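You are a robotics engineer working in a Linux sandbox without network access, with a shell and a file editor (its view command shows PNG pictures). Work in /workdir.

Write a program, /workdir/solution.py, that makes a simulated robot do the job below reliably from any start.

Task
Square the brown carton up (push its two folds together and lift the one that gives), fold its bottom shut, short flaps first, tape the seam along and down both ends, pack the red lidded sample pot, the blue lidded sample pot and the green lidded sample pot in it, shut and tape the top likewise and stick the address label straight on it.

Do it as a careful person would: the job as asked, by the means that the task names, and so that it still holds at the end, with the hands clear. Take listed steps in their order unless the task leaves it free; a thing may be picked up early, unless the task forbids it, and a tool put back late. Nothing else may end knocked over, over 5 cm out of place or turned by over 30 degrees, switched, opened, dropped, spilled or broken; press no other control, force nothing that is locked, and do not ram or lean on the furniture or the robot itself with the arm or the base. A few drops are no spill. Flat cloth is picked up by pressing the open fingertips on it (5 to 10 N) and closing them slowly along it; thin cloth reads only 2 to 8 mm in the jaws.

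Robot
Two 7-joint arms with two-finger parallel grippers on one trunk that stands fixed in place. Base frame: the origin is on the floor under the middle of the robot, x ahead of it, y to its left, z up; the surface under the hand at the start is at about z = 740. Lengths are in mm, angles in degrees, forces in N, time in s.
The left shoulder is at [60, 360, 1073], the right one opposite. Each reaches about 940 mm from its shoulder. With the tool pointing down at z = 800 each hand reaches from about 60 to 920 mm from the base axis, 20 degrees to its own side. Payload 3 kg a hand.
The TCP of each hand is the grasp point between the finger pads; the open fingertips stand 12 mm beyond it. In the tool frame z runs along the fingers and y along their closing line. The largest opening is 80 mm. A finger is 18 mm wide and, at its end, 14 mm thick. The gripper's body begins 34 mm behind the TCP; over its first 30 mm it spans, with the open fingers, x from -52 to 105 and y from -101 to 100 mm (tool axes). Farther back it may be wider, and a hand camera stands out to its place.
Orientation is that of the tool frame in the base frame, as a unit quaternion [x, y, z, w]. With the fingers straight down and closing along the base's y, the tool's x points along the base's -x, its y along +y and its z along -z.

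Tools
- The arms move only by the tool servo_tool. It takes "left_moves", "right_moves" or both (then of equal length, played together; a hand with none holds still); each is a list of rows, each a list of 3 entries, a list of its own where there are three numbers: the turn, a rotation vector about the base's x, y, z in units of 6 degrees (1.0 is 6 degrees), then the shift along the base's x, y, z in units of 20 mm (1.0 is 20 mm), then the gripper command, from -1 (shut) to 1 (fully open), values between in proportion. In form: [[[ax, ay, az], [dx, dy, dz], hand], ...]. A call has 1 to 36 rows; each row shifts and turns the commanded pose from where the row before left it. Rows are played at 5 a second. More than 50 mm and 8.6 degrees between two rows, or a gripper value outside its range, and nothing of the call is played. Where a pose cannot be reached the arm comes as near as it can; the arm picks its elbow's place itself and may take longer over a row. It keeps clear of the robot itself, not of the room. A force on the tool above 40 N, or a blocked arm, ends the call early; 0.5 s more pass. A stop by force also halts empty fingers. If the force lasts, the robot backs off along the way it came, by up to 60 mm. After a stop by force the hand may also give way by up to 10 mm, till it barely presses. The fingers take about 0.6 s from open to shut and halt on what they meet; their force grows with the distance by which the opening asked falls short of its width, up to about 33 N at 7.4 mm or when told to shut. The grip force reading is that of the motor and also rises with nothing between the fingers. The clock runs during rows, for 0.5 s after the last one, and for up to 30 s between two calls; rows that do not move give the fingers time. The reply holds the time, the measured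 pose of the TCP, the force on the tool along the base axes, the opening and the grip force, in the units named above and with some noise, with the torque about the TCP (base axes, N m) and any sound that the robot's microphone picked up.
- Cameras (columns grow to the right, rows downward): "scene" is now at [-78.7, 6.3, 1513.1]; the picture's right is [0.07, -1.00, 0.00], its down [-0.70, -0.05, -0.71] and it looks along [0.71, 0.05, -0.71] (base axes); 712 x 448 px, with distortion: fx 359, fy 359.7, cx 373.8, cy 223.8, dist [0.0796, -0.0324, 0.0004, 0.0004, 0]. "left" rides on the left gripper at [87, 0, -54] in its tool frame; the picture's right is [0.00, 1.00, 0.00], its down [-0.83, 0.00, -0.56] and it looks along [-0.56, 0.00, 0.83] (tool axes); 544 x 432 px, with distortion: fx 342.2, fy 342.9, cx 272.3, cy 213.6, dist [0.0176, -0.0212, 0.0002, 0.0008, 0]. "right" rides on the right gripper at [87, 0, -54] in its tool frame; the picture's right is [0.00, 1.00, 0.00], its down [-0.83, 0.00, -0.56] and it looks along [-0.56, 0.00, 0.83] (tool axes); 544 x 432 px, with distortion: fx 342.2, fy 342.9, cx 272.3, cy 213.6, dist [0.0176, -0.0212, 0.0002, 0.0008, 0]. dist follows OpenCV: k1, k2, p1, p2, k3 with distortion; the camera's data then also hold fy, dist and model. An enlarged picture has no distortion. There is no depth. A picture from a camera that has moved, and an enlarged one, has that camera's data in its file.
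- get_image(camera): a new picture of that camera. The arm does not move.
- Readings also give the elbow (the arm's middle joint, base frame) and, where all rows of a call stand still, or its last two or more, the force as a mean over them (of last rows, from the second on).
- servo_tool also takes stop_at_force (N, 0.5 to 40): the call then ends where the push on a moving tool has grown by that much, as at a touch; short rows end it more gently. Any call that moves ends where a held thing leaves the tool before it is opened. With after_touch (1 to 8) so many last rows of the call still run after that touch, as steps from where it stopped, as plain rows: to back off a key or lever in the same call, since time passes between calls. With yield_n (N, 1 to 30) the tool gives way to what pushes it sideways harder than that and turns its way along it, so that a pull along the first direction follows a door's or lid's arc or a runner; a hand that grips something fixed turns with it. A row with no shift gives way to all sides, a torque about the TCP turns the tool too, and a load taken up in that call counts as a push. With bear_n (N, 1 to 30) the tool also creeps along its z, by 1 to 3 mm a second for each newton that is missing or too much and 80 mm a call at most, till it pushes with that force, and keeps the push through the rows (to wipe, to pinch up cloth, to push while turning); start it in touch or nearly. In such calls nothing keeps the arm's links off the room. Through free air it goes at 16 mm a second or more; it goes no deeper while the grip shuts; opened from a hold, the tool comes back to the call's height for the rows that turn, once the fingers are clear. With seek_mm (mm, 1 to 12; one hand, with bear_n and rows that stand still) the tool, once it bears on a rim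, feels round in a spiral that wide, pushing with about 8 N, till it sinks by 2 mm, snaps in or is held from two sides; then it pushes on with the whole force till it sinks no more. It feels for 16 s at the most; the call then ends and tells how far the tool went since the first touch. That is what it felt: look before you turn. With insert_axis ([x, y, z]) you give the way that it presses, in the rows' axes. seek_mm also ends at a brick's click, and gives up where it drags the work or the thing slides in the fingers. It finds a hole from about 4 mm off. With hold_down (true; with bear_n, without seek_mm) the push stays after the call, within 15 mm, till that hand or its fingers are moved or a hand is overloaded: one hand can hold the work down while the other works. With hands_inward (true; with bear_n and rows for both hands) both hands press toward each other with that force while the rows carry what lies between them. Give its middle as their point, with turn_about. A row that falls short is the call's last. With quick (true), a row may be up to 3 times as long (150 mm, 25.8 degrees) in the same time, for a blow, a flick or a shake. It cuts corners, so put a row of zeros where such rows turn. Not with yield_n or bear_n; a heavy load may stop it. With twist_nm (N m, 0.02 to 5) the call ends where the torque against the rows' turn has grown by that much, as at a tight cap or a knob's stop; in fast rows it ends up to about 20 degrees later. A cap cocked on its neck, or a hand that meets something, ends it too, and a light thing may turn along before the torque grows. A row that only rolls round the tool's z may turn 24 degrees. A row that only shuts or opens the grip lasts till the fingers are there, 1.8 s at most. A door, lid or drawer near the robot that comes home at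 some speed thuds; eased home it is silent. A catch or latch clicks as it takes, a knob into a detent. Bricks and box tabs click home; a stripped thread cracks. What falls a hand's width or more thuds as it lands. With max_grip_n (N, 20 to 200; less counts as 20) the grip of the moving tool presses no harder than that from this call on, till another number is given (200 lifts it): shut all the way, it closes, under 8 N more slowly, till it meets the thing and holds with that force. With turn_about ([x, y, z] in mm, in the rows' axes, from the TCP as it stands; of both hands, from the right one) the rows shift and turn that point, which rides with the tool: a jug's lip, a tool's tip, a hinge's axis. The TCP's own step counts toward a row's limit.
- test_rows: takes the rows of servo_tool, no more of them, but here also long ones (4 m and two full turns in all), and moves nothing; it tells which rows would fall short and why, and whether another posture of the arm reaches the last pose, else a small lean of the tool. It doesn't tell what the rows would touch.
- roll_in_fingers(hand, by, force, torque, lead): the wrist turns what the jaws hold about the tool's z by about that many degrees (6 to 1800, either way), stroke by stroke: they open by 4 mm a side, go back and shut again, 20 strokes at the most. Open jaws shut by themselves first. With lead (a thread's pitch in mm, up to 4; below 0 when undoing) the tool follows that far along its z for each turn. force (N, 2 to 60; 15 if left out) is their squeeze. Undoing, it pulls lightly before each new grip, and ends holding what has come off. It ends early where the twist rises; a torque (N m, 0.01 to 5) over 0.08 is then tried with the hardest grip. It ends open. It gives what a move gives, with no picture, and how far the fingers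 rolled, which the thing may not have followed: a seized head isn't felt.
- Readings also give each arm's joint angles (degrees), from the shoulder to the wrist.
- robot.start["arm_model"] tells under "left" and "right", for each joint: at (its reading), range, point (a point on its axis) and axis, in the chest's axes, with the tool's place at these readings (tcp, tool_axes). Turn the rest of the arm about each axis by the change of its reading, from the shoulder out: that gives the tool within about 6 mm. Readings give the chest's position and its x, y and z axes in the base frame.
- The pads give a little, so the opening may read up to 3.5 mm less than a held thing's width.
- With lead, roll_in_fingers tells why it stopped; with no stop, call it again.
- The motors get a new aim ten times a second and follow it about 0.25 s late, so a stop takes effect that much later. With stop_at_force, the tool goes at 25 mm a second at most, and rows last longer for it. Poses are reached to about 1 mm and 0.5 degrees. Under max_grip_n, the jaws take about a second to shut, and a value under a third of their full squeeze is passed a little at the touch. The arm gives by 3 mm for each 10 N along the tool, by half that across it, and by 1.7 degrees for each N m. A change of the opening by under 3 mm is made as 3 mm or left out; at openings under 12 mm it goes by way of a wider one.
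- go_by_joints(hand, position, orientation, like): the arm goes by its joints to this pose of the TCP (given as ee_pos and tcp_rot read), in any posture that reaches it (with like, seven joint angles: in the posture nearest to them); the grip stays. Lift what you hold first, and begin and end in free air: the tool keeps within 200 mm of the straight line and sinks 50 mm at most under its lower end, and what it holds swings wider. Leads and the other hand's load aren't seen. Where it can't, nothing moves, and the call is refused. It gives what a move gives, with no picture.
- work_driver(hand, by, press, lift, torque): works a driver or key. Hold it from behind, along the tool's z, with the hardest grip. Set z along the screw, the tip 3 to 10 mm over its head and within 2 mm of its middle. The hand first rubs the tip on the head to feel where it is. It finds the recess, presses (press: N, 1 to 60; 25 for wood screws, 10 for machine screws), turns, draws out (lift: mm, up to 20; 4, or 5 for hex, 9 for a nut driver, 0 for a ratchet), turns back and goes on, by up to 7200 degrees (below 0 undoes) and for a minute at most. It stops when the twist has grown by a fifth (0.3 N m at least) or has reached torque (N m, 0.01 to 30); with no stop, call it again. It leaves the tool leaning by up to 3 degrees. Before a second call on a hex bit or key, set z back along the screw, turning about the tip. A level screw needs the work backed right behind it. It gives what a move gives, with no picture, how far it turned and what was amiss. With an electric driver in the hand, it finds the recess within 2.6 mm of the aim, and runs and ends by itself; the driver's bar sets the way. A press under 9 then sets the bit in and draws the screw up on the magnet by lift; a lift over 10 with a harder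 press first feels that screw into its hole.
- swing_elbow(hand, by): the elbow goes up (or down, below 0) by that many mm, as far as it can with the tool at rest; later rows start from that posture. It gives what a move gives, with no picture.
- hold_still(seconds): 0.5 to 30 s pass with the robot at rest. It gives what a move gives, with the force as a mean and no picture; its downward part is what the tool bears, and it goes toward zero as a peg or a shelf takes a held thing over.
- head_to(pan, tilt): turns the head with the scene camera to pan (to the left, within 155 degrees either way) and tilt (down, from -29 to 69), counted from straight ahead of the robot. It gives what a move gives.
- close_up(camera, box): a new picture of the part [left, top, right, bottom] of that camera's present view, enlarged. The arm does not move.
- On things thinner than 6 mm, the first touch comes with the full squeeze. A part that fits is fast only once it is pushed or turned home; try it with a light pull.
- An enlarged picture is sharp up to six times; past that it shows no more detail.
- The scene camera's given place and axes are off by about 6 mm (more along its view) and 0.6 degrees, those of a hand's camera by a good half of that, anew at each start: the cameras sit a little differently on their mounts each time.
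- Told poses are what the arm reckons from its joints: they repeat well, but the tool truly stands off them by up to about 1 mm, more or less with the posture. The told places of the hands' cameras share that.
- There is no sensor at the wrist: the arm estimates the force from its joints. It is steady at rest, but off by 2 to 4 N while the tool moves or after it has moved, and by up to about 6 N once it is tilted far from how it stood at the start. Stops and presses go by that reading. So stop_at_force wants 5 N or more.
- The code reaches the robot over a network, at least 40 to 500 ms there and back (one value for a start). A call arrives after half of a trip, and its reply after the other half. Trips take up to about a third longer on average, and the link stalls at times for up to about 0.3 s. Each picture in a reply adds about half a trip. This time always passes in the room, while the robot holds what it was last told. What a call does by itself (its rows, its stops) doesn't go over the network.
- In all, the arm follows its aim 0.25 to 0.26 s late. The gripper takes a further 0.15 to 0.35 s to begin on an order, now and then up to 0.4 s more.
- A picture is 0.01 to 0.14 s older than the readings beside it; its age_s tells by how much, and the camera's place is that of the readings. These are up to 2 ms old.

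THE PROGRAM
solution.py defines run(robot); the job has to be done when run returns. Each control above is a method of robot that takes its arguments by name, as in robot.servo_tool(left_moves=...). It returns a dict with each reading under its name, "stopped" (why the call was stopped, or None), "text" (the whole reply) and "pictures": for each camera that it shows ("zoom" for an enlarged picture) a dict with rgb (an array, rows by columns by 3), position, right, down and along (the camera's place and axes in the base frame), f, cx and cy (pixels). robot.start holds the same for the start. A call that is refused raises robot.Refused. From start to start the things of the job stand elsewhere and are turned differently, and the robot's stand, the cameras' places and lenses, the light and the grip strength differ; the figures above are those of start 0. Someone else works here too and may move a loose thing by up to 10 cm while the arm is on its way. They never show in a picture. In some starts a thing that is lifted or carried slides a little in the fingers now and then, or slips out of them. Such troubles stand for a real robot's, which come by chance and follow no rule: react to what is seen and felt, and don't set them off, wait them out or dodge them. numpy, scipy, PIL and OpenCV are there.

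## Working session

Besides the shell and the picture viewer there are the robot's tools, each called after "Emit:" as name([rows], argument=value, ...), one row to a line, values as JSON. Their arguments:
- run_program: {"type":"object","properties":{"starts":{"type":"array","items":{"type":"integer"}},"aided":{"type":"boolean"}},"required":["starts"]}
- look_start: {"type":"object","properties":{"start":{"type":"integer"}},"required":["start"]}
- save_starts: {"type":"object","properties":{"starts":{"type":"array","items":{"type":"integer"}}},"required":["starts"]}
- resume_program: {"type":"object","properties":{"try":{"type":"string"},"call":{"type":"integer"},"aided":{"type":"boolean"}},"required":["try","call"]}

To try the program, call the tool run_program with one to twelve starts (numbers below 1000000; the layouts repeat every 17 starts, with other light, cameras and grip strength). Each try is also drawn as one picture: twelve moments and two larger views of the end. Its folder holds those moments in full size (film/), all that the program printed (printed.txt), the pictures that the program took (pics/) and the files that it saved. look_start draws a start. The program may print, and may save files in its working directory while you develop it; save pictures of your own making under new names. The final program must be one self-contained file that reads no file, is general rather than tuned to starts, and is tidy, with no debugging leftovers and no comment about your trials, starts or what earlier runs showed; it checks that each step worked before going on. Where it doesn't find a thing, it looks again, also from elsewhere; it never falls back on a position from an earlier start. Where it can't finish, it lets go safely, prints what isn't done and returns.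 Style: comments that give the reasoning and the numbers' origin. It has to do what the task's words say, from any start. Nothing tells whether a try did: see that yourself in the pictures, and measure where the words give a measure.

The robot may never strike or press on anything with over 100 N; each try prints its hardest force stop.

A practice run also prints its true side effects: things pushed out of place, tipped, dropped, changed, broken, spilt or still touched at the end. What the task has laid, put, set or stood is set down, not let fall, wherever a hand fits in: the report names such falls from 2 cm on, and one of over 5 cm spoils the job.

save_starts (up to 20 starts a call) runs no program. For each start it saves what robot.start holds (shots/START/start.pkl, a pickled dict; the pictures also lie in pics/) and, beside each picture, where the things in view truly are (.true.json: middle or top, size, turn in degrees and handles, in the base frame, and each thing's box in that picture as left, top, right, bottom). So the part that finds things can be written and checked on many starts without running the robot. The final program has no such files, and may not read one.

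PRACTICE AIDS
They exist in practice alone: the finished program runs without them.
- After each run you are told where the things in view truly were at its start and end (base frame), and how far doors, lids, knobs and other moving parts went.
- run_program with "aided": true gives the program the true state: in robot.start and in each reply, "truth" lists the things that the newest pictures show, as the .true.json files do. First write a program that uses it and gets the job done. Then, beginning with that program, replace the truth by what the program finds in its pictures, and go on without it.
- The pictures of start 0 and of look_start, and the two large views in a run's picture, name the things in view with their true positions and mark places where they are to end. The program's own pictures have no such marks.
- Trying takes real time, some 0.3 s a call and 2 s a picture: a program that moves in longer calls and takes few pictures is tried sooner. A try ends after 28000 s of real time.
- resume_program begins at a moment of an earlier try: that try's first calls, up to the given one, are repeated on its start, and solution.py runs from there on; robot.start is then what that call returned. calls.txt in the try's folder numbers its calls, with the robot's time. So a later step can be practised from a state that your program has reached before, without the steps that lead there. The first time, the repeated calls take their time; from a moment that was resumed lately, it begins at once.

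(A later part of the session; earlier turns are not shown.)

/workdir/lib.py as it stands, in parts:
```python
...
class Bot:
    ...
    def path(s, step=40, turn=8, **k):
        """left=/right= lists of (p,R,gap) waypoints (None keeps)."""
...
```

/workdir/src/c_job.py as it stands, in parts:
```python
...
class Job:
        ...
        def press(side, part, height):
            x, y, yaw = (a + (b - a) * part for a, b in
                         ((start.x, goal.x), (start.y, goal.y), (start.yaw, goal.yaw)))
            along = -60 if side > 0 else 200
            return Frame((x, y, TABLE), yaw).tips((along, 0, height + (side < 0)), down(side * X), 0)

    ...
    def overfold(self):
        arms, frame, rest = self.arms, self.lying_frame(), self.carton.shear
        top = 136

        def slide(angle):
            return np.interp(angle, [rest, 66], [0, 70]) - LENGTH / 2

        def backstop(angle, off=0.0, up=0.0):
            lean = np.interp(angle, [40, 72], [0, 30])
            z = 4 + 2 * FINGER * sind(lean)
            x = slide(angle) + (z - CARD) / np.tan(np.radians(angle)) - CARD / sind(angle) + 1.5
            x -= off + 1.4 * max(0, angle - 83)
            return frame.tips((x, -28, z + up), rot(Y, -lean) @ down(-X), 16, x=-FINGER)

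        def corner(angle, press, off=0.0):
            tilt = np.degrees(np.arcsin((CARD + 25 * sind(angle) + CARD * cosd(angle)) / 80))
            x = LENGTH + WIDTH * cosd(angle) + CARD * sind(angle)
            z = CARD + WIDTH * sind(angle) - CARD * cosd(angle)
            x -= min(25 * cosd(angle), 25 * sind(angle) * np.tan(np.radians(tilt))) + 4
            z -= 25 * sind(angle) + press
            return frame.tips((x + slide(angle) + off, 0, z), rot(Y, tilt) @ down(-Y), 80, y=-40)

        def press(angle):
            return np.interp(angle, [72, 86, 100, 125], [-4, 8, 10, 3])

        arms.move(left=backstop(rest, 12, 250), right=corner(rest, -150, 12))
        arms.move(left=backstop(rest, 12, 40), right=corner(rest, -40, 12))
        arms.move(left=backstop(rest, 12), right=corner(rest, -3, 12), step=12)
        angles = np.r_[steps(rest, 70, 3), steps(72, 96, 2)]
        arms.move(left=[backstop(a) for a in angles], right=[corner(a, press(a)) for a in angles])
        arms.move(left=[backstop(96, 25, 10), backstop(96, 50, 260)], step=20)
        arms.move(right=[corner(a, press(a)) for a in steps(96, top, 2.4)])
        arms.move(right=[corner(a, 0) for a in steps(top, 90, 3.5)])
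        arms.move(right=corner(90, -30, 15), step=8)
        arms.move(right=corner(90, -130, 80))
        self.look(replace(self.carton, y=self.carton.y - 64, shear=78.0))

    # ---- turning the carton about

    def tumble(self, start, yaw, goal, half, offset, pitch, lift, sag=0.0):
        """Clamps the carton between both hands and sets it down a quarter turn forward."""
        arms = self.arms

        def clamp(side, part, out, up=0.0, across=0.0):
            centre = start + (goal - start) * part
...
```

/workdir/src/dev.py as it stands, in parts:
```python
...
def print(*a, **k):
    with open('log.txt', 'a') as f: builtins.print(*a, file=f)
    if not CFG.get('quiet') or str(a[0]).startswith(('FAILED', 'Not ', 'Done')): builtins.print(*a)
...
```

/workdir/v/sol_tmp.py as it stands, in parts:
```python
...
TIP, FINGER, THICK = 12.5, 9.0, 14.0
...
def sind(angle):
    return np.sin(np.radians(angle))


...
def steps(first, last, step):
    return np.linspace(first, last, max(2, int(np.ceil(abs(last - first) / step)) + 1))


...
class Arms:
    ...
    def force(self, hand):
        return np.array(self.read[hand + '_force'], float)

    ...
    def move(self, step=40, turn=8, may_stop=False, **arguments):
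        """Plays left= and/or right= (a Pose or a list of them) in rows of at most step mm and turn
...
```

```bash
cd /workdir && python3 - <<'P'
s=open('src/c_job.py').read()
s=s.replace("""            lean = np.interp(angle, [40, 72], [0, 30])
            z = 4 + 2 * FINGER * sind(lean)
""","""            lean = np.interp(angle, [40, 72], [0, 35])
            z = np.interp(angle, [40, 72], [4, 16]) + 2 * FINGER * sind(lean)
""")
s=s.replace("x -= off + 1.4 * max(0, angle - 83)","x -= off + 1.2 * max(0, angle - 87)")
old=s[s.index("        def press(angle):\n            return np.interp(angle, [72, 86"):s.index("        arms.move(right=[corner(a, 0) for a in steps(top, 90, 3.5)])")]
new='''        def press(angle):
            return np.interp(angle, [94, 108, 125], [depth, 0.7 * depth, 3])

        arms.move(left=backstop(rest, 12, 250), right=corner(rest, -150, 12))
        arms.move(left=backstop(rest, 12, 40), right=corner(rest, -40, 12))
        arms.move(left=backstop(rest, 12), right=corner(rest, -3, 12), step=12)
        free, depth = arms.force('right')[2], 5.0
        angles = steps(rest, firm_at, 3)
        arms.move(left=[backstop(a) for a in angles], right=[corner(a, np.interp(a, [60, firm_at], [-4, 0])) for a in angles])
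        for _ in range(3):
            arms.move(right=corner(firm_at, depth), step=1.5)
            missing = 22 - (arms.force('right')[2] - free)
            print('   press', depth, arms.force('right'), free, arms.force('left'))
            if missing < 2.5:
                break
            depth += min(missing / 2.6, 5)
        angles = steps(firm_at, 100, 1.5)
        arms.move(left=[backstop(a) for a in angles], right=[corner(a, press(a)) for a in angles])
        print('   press 100', arms.force('right'), arms.force('left'))
        arms.move(left=[backstop(100, 25, 10), backstop(100, 50, 260)], step=20)
        arms.move(right=[corner(a, press(a)) for a in steps(100, top, 2)])
'''
s=s.replace(old,new).replace("        top = 136\n","        firm_at, top = 85, 136\n")
open('src/c_job.py','w').write(s)
P
./mk truth from 57:8 3 stop=4
```

```text
resume 057_start8 call 43
```

Emit:
resume_program(try="057_start8", call=43, aided=true)

```text
start 8: the program ran to its end; ended at 105 s after 18 calls; force stops 0; side effects: none; picture: runs/059_start8/film.png
truly, at the start (base frame, mm): brown carton middle [674.0, 63.0, 742.0], turned -93.0 degrees; red lidded sample pot middle [583.0, -229.0, 770.0], turned -91.0 degrees; brown carton inside top [625.0, 65.0, 813.0], turned -93.0 degrees; blue lidded sample pot middle [663.0, -230.0, 770.0], turned -91.0 degrees; green lidded sample pot middle [743.0, -231.0, 770.0], turned -91.0 degrees; address label middle [691.0, 291.0, 823.0], turned -55.0 degrees; label feeder middle [718.0, 310.0, 785.0], turned -55.0 degrees; brown carton left wall middle [676.0, 93.0, 748.0], turned to 2.0 degrees (shut 90.0, open 0.0); brown carton left bottom flap middle [588.0, 97.0, 748.0], turned to 0.0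 degrees (shut 90.0, open 0.0); label board middle [705.0, 300.0, 744.0], turned -55.0 degrees; brown carton front bottom flap middle [583.0, 67.0, 742.0], turned to 0.0 degrees (shut 90.0, open 0.0); brown carton left top flap middle [763.0, 89.0, 748.0], turned to 0.0 degrees (shut 90.0, open 0.0); red tape gun middle [700.0, -355.0, 777.0], turned -1.0 degrees; brown carton front top flap middle [766.0, 59.0, 742.0], turned to 0.0 degrees (shut 90.0, open 0.0); sample board middle [707.0, -316.0, 744.0], turned -91.0 degrees; brown carton right bottom flap middle [579.0, -103.0, 744.0], turned to -0.0 degrees (shut 90.0, open 0.0)
truly, at the end (base frame, mm): brown carton middle [579.0, -35.0, 742.0], turned -90.0 degrees; red lidded sample pot middle [607.0, -314.0, 770.0], turned -92.0 degrees; blue lidded sample pot middle [663.0, -230.0, 770.0], turned -91.0 degrees; green lidded sample pot middle [743.0, -231.0, 770.0], turned -91.0 degrees; address label middle [691.0, 291.0, 823.0], turned -55.0 degrees; brown carton back bottom flap middle [488.0, -55.0, 884.0], turned to 0.0 degrees (shut 90.0, open 0.0); brown carton back wall middle [579.0, -55.0, 884.0], turned to 98.2 degrees (shut 90.0, open 0.0); brown carton left bottom flap middle [492.0, 57.0, 813.0], turned to 0.0 degrees (shut 90.0, open 0.0); brown carton right bottom flap middle [492.0, -147.0, 813.0], turned to 0.0 degrees (shut 90.0, open 0.0); brown carton left wall middle [580.0, 57.0, 813.0], turned to 81.8 degrees (shut 90.0, open 0.0); brown carton right wall middle [579.0, -147.0, 813.0], turned to 81.8 degrees (shut 90.0, open 0.0); brown carton back top flap middle [671.0, -55.0, 884.0], turned to 0.0 degrees (shut 90.0, open 0.0); brown carton left top flap middle [667.0, 56.0,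 813.0], turned to 0.0 degrees (shut 90.0, open 0.0); brown carton right top flap middle [667.0, -147.0, 813.0], turned to -0.0 degrees (shut 90.0, open 0.0); brown carton front bottom flap middle [488.0, -35.0, 742.0], turned to 0.1 degrees (shut 90.0, open 0.0); brown carton front top flap middle [671.0, -35.0, 742.0], turned to 0.1 degrees (shut 90.0, open 0.0)
truly, parts that move: brown carton left wall turns from 90 (shut) to 0 (open) degrees: 2 at the start, 2 to 135 on the way, 81.8 at the end; brown carton left bottom flap turns from 90 (shut) to 0 (open) degrees: 0 at the start, 0 to 0 on the way, 0 at the end; brown carton front bottom flap turns from 90 (shut) to 0 (open) degrees: 0 at the start, 0 to 0.1 on the way, 0.1 at the end; brown carton left top flap turns from 90 (shut) to 0 (open) degrees: 0 at the start, 0 to 0 on the way, 0 at the end; brown carton front top flap turns from 90 (shut) to 0 (open) degrees: 0 at the start, 0 to 0.1 on the way, 0.1 at the end; brown carton right bottom flap turns from 90 (shut) to 0 (open) degrees: -0 at the start, -0 to -0 on the way, 0 at the end; brown carton back bottom flap turns from 90 (shut) to 0 (open) degrees: 0 at the start, 0 to 0 on the way, 0 at the end; brown carton back wall turns from 90 (shut) to 0 (open) degrees: 147.7 at the start, 45 to 147.7 on the way, 98.2 at the end
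3 set the folds [call 43 t68]
   press 5.0 [ 2.5 -2.6  6.2] -0.3 [-0.9  6.  -1.5]
   press 10.0 [ 0.2 -4.7 13.7] -0.3 [ 0.   5.3 -1.6]
   press 13.076923076923077 [-2.  -5.4 20.1] -0.3 [ 0.   5.2 -1.8]
   press 100 [-1.  -7.5 12.7] [ 0.2 10.4 -7.7]
   carton side (579.0 -35.0) yaw -90.3 sh 81.8 fl [0. 0. 0. 0.] tilt 0
   fmax 13 21
```

```bash
cd /workdir && ./mk truth quiet from 57:7 7 stop=8 trace=4 pics=1
```

```text
resume 057_start7 call 91
```

Emit:
resume_program(try="057_start7", call=91, aided=true)

```text
start 7: the program ran to its end; ended at 213 s after 55 calls; force stops 0; side effects: wc carton back bottom is still touched; wc carton front bottom is still touched; picture: runs/060_start7/film.png
truly, at the start (base frame, mm): brown carton middle [726.0, 122.0, 742.0], turned -110.0 degrees; red lidded sample pot middle [592.0, -167.0, 770.0], turned -96.0 degrees; brown carton inside top [680.0, 138.0, 813.0], turned -110.0 degrees; blue lidded sample pot middle [672.0, -175.0, 770.0], turned -96.0 degrees; green lidded sample pot middle [751.0, -182.0, 770.0], turned -96.0 degrees; address label middle [698.0, 365.0, 823.0], turned -72.0 degrees; red tape gun middle [698.0, -302.0, 777.0], turned -5.0 degrees; sample board middle [708.0, -263.0, 744.0], turned -96.0 degrees; label feeder middle [729.0, 375.0, 785.0], turned -72.0 degrees; brown carton right wall middle [669.0, -39.0, 744.0], turned to 2.0 degrees (shut 90.0, open 0.0); brown carton left bottom flap middle [654.0, 180.0, 748.0], turned to 0.0 degrees (shut 90.0, open 0.0); brown carton right top flap middle [752.0, -68.0, 744.0], turned to -0.0 degrees (shut 90.0, open 0.0); label board middle [714.0, 370.0, 744.0], turned -72.0 degrees; brown carton back wall middle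 [680.0, -10.0, 751.0], turned to 178.0 degrees (shut 90.0, open 0.0); brown carton front bottom flap middle [640.0, 152.0, 742.0], turned to 0.0 degrees (shut 90.0, open 0.0); brown carton back top flap middle [766.0, -40.0, 751.0], turned to 0.0 degrees (shut 90.0, open 0.0)
truly, at the end (base frame, mm): brown carton middle [621.0, -24.0, 866.0], turned 2.0 degrees; red lidded sample pot middle [592.0, -167.0, 770.0], turned -96.0 degrees; brown carton inside top [618.0, 48.0, 916.0], turned 2.0 degrees; blue lidded sample pot middle [672.0, -175.0, 770.0], turned -96.0 degrees; green lidded sample pot middle [751.0, -182.0, 770.0], turned -96.0 degrees; address label middle [698.0, 365.0, 823.0], turned -72.0 degrees; brown carton left bottom flap middle [550.0, 45.0, 917.0], turned to 91.4 degrees (shut 90.0, open 0.0); brown carton left wall middle [515.0, 43.0, 866.0], turned to 90.9 degrees (shut 90.0, open 0.0); brown carton back bottom flap middle [614.0, 84.0, 922.0], turned to 90.4 degrees (shut 90.0, open 0.0); brown carton front bottom flap middle [619.0, 12.0, 922.0], turned to 90.4 degrees (shut 90.0, open 0.0); brown carton back wall middle [612.0, 119.0, 866.0], turned to 89.1 degrees (shut 90.0, open 0.0); brown carton right bottom flap middle [683.0, 50.0, 918.0], turned to 90.7 degrees (shut 90.0, open 0.0); brown carton left top flap middle [515.0, 43.0, 779.0], turned to 0.0 degrees (shut 90.0, open 0.0); brown carton back top flap middle [613.0, 118.0, 775.0], turned to 1.6 degrees (shut 90.0, open 0.0); brown carton right wall middle [718.0, 52.0, 866.0], turned to 90.9 degrees (shut 90.0, open 0.0); brown carton front top flap middle [621.0, -24.0, 775.0], turned to -0.1 degrees (shut 90.0, open 0.0)
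truly, parts that move: brown carton right wall turns from 90 (shut) to 0 (open) degrees: 2 at the start, 2 to 135 on the way, 90.9 at the end; brown carton left bottom flap turns from 90 (shut) to 0 (open) degrees: 0 at the start, 0 to 172 on the way, 91.4 at the end; brown carton right top flap turns from 90 (shut) to 0 (open) degrees: -0 at the start, -0 to -0 on the way, -0 at the end; brown carton back wall turns from 90 (shut) to 0 (open) degrees: 178 at the start, 45 to 178 on the way, 89.1 at the end; brown carton front bottom flap turns from 90 (shut) to 0 (open) degrees: 0 at the start, -0.2 to 90.4 on the way, 90.4 at the end; brown carton back top flap turns from 90 (shut) to 0 (open) degrees: 0 at the start, -0.3 to 1.7 on the way, 1.6 at the end; brown carton left wall turns from 90 (shut) to 0 (open) degrees: 2 at the start, 2 to 135 on the way, 90.9 at the end; brown carton right bottom flap turns from 90 (shut) to 0 (open) degrees: -0 at the start, -0 to 172 on the way, 90.7 at the end
```

```bash
cd /workdir && cat runs/060_start7/log.txt | sed 's/[lr]w=[0-9]* //g; s/[lr]bf=[0-9]* //g; s/  */ /g; s/\.0//g' | tail -n +6 | head -32; grep -n "def hold_seam" solution.py
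```

```text
 @525.8 l[610 117 970] F[1 6 0] r[643 0 974] F[ 2 -9 1] bbf=31 fbf=33 [[607, -16, 866], 1, 90]
 @525.12 l[610 100 965] F[-2 8 1] r[643 18 970] F[ 3 -9 2] bbf=44 fbf=55 [[607, -22, 866], 0, 90]
 @525.16 l[610 89 953] F[1 5 9] r[643 30 958] F[ 2 -6 5] bbf=67 fbf=72 ftf=3 [[607, -25, 866], 1, 90]
 @525.20 l[610 86 940] F[ 3 -4 8] r[642 32 945] F[5 0 6] bbf=88 fbf=84 [[606, -25, 866], 0, 90]
 @526.4 l[610 86 940] F[ 3 -2 7] r[674 32 944] F[0 0 4] bbf=88 fbf=84 [[620, -24, 866], 1, 90]
 @526.8 l[609 86 940] F[ 2 -2 7] r[674 32 940] F[ 1 -1 6] bbf=89 fbf=89 [[620, -24, 866], 1, 90]
 @510.4 l[609 144 997] F[-1 -1 -3] r[674 32 939] F[ 2 -1 5] bbf=49 fbf=89 [[620, -25, 866], 1, 90]
 @510.8 l[ 609 169 1024] F[ 1 -3 -2] r[674 32 938] F[ 1 -2 5] bbf=49 fbf=90 [[620, -24, 866], 1, 90]
 @511.4 l[ 596 195 1039] F[ 0 -1 -1] r[674 32 938] F[2 0 4] bbf=49 fbf=90 [[620, -24, 866], 1, 90]
 @511.8 l[ 583 221 1054] F[ 3 -1 -1] r[674 32 938] F[ 2 -1 4] bbf=49 fbf=90 [[619, -25, 866], 1, 90]
 @511.12 l[ 571 248 1068] F[ 2 -1 -2] r[674 32 938] F[ 1 -1 5] bbf=49 fbf=90 [[619, -25, 866], 1, 90]
 @511.16 l[ 541 93 1049] F[2 0 2] r[674 32 939] F[2 0 4] bbf=49 fbf=90 [[619, -25, 866], 1, 90]
 @512.4 l[540 92 997] F[0 1 1] r[674 32 939] F[ 1 -1 4] bbf=49 fbf=90 [[619, -25, 866], 1, 90]
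 @513.4 l[540 76 985] F[1 1 1] r[674 32 939] F[ 1 -1 4] bbf=49 fbf=90 [[619, -25, 866], 1, 90]
 @513.8 l[541 61 971] F[2 0 0] r[674 32 939] F[ 1 -1 4] bbf=49 fbf=90 [[619, -25, 866], 1, 90]
 @513.12 l[541 58 951] F[ 2 -1 4] r[674 32 939] F[ 1 -1 4] bbf=69 fbf=90 [[621, -25, 866], 2, 90]
 @513.16 l[541 57 938] F[-2 -1 19] r[674 32 938] F[2 0 2] bbf=90 fbf=90 [[621, -24, 866], 2, 90]
 @514.4 l[541 57 938] F[-2 0 19] r[674 4 981] F[ 3 1 -1] bbf=90 fbf=90 [[621, -24, 866], 2, 90]
 @514.8 l[541 57 938] F[-2 0 18] r[ 674 -9 1002] F[ 5 2 -1] bbf=90 fbf=90 [[621, -24, 866], 2, 90]
 @515.4 l[541 57 938] F[-2 0 19] r[ 644 -88 1082] F[2 2 0] bbf=90 fbf=90 [[621, -24, 866], 2, 90]
 @279.4 l[541 57 938] F[-2 -2 19] r[ 572 -82 1142] F[1 0 1] bbf=90 fbf=90 [[621, -24, 866], 2, 90]
 @279.8 l[541 57 938] F[-1 -1 18] r[ 517 -78 1186] F[ 2 -1 -1] bbf=90 fbf=90 [[621, -24, 866], 2, 90]
 carton flaps (616.5 47.5) yaw 2.5 sh 91.1 fl [91. 91. 90. 90.] tilt 90
 fmax 19 10 
503:    def hold_seam(self, frame):
```

```bash
cd /workdir && cat > data.py <<'P'
import pickle,glob,os,json,cv2,numpy as np
def loadpic(f):
    p={k:(np.array(v) if isinstance(v,list) else v) for k,v in json.load(open(f[:-4]+'.json')).items()}
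    p['rgb']=cv2.imread(f)[...,::-1].copy(); p['file']=f; return p
def looks(run):
    d='/workdir/runs/'+run; order=pickle.load(open(d+'/order.pkl','rb')); L=pickle.load(open(d+'/looks.pkl','rb'))
    fs=sorted(glob.glob(d+'/pics/*.png'),key=lambda f:int(os.path.basename(f).split('_')[0])); fs=fs[len(fs)-len(order):]
    assert [os.path.basename(f)[:-4].split('_')[1] for f in fs]==order,(run,len(fs),len(order))
    for l in L: l['files']={order[i]:fs[i] for i in l['shots']}; l['run']=run
    return L
P
python3 - <<'P'
from data import *
L=looks('056_start1')
for i,l in enumerate(L): print(i,l['kind'],l['stage'][:14],list(l['files']),end=' | ')
print()
for k,t in L[8]['T'].items(): print(k,{a:b for a,b in t.items() if a not in('name','box','shut','open')})
print(L[8]['true'])
p=loadpic(L[8]['files']['left']); print({k:v for k,v in p.items() if k!='rgb'}); p=loadpic(L[8]['files']['zoom']); print({k:v for k,v in p.items() if k!='rgb'})
P
```

```text
0 overview find the thing ['left', 'right', 'scene', 'zoom'] | 1 collect find the thing ['left', 'right'] | 2 collect find the thing ['left', 'right'] | 3 collect find the thing ['left', 'right'] | 4 carton find the thing ['left', 'right', 'scene', 'zoom'] | 5 carton slide the cart ['left', 'right', 'scene', 'zoom'] | 6 carton square the car ['left', 'right', 'scene', 'zoom'] | 7 carton set the folds ['left', 'right', 'scene', 'zoom'] | 8 carton stand the cart ['left', 'right', 'scene', 'zoom'] | 9 carton fold the short ['left', 'right', 'scene', 'zoom'] | 10 carton turn the carto ['left', 'right', 'scene', 'zoom'] | 11 carton fold the long  ['right', 'scene', 'zoom'] | 12 gun tape the botto ['right'] | 13 gun tape the botto ['right'] | 14 gun gripped tape the botto ['right'] | 15 gun lifted tape the botto ['right'] | 16 gun above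 tape the botto ['right'] | 17 gun back tape the botto ['right'] | 18 carton tape the botto ['left', 'right', 'scene', 'zoom'] | 19 carton turn the carto ['left', 'right', 'scene', 'zoom'] | 20 carton turn the carto ['left', 'right', 'scene', 'zoom'] | 21 carton open the top f ['left', 'right', 'scene', 'zoom'] | 22 pots pack the pots ['scene', 'zoom'] | 23 pot pack the pots ['right'] | 24 pot pack the pots ['right'] | 25 pot held pack the pots ['right'] | 26 pots pack the pots ['scene', 'zoom'] | 27 pot pack the pots ['right'] | 28 pot pack the pots ['right'] | 29 pot held pack the pots ['right'] | 30 pots pack the pots ['scene', 'zoom'] | 31 pot pack the pots ['right'] | 32 pot pack the pots ['right'] | 33 pot held pack the pots ['right'] | 34 carton pack the pots ['left', 'right', 'scene', 'zoom'] | 35 carton fold the short ['left', 'right', 'scene', 'zoom'] | 36 carton fold the long  ['right', 'scene', 'zoom'] | 37 gun tape the top ['right'] | 38 gun tape the top ['right'] | 39 gun gripped tape the top ['right'] | 40 gun lifted tape the top ['right'] | 41 gun above tape the top ['right'] | 42 gun back tape the top ['right'] | 43 carton tape the top ['left', 'right', 'scene', 'zoom'] | 44 label stick the labe ['left'] | 45 label stick the labe ['left'] | 46 label near stick the labe ['left'] | 47 label held stick the labe ['left', 'right'] | 48 carton stick the labe ['left', 'right', 'scene', 'zoom'] | 49 carton push the carto ['left', 'right', 'scene', 'zoom'] | 
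brown carton {'centre': [530.0, 11.0, 866.0], 'size': [200.0, 111.0, 4.0], 'yaw': -90.0, 'tilt': 90, 'foot_top_z': [811.0, 922.0]}
red lidded sample pot {'centre': [594.0, -214.0, 770.0], 'size': [48.0, 48.0, 43.0], 'yaw': -96.0, 'tilt': 0, 'foot_top_z': [748.0, 791.0]}
inside {'top': [602.0, 11.0, 916.0], 'size': [188.0, 128.0], 'yaw': -90.0}
blue lidded sample pot {'centre': [673.0, -222.0, 770.0], 'size': [48.0, 48.0, 43.0], 'yaw': -96.0, 'tilt': 0, 'foot_top_z': [748.0, 791.0]}
green lidded sample pot {'centre': [752.0, -230.0, 770.0], 'size': [48.0, 48.0, 43.0], 'yaw': -96.0, 'tilt': 0, 'foot_top_z': [748.0, 791.0]}
address label {'centre': [689.0, 310.0, 823.0], 'size': [76.0, 100.0, 0.0], 'yaw': -83.0, 'tilt': 0, 'foot_top_z': [822.0, 824.0]}
left bottom flap {'centre': [601.0, 76.0, 918.0], 'handles': [[623.0, 48.0, 918.0]], 'moves': 'turns', 'axis': [1.0, -0.02, 0.0], 'pivot': [602.0, 111.0, 918.0], 'now': 90.4, 'shut_open': [90.0, 0.0]}
right bottom flap {'centre': [603.0, -57.0, 919.0], 'handles': [[582.0, -29.0, 919.0]], 'moves': 'turns', 'axis': [-1.0, 0.02, 0.0], 'pivot': [603.0, -92.0, 918.0], 'now': 88.9, 'shut_open': [90.0, 0.0]}
front bottom flap {'centre': [530.0, 11.0, 958.0], 'handles': [[530.0, 43.0, 985.0]], 'moves': 'turns', 'axis': [-0.01, 1.0, 0.0], 'pivot': [530.0, 11.0, 922.0], 'now': 0.1, 'shut_open': [90.0, 0.0]}
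back bottom flap {'centre': [674.0, 8.0, 958.0], 'handles': [[674.0, -24.0, 985.0]], 'moves': 'turns', 'axis': [0.01, -1.0, 0.0], 'pivot': [674.0, 8.0, 922.0], 'now': 0.0, 'shut_open': [90.0, 0.0]}
left wall {'centre': [602.0, 111.0, 866.0], 'moves': 'turns', 'axis': [0.0, 0.0, 1.0], 'pivot': [672.0, 108.0, 866.0], 'now': 88.4, 'shut_open': [90.0, 0.0]}
right wall {'centre': [603.0, -92.0, 866.0], 'moves': 'turns', 'axis': [0.0, 0.0, 1.0], 'pivot': [533.0, -89.0, 866.0], 'now': 88.4, 'shut_open': [90.0, 0.0]}
back wall {'centre': [674.0, 8.0, 866.0], 'moves': 'turns', 'axis': [0.0, 0.0, 1.0], 'pivot': [673.0, -92.0, 866.0], 'now': 91.6, 'shut_open': [90.0, 0.0]}
left top flap {'centre': [602.0, 111.0, 779.0], 'handles': [[602.0, 111.0, 752.0]], 'moves': 'turns', 'axis': [-1.0, 0.02, 0.0], 'pivot': [602.0, 111.0, 815.0], 'now': 0.0, 'shut_open': [90.0, 0.0]}
right top flap {'centre': [603.0, -92.0, 779.0], 'handles': [[603.0, -92.0, 752.0]], 'moves': 'turns', 'axis': [1.0, -0.02, 0.0], 'pivot': [603.0, -92.0, 815.0], 'now': 0.0, 'shut_open': [90.0, 0.0]}
front top flap {'centre': [531.0, 11.0, 775.0], 'handles': [[531.0, 11.0, 748.0]], 'moves': 'turns', 'axis': [0.01, -1.0, 0.0], 'pivot': [530.0, 11.0, 811.0], 'now': 0.6, 'shut_open': [90.0, 0.0]}
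label feeder {'centre': [722.0, 314.0, 785.0], 'size': [120.0, 118.0, 75.0], 'yaw': -83.0, 'tilt': 0, 'foot_top_z': [748.0, 823.0]}
{'rests_on': 'flaps', 'x': np.float64(602.5), 'y': np.float64(10.2), 'yaw': np.float64(90.28085941468339), 'shear': np.float64(87.71660745348973), 'flaps': (0.0, 0.0, 0.1, 0.0)}
{'position': array([ 453.8,  223.3, 1217.8]), 'right': array([ 0.8205,  0.5716, -0.0024]), 'down': array([ 0.39  , -0.5568,  0.7334]), 'along': array([ 0.4179, -0.6027, -0.6798]), 'f': 342.2, 'cx': 272.3, 'cy': 213.6, 'fy': 342.9, 'dist': array([ 0.0176, -0.0212,  0.0002,  0.0008,  0.    ]), 'model': 'radial', 'age_s': 0.022, 'file': '/workdir/runs/056_start1/pics/080_left.png'}
{'position': array([ -81.4,   31.8, 1518.6]), 'right': array([ 0.3587, -0.9335,  0.    ]), 'down': array([-0.6154, -0.2365, -0.7519]), 'along': array([ 0.7018,  0.2696, -0.6593]), 'f': 1155.2, 'cx': 14.3, 'cy': 167.3, 'age_s': 0.032, 'file': '/workdir/runs/056_start1/pics/083_zoom.png'}
```

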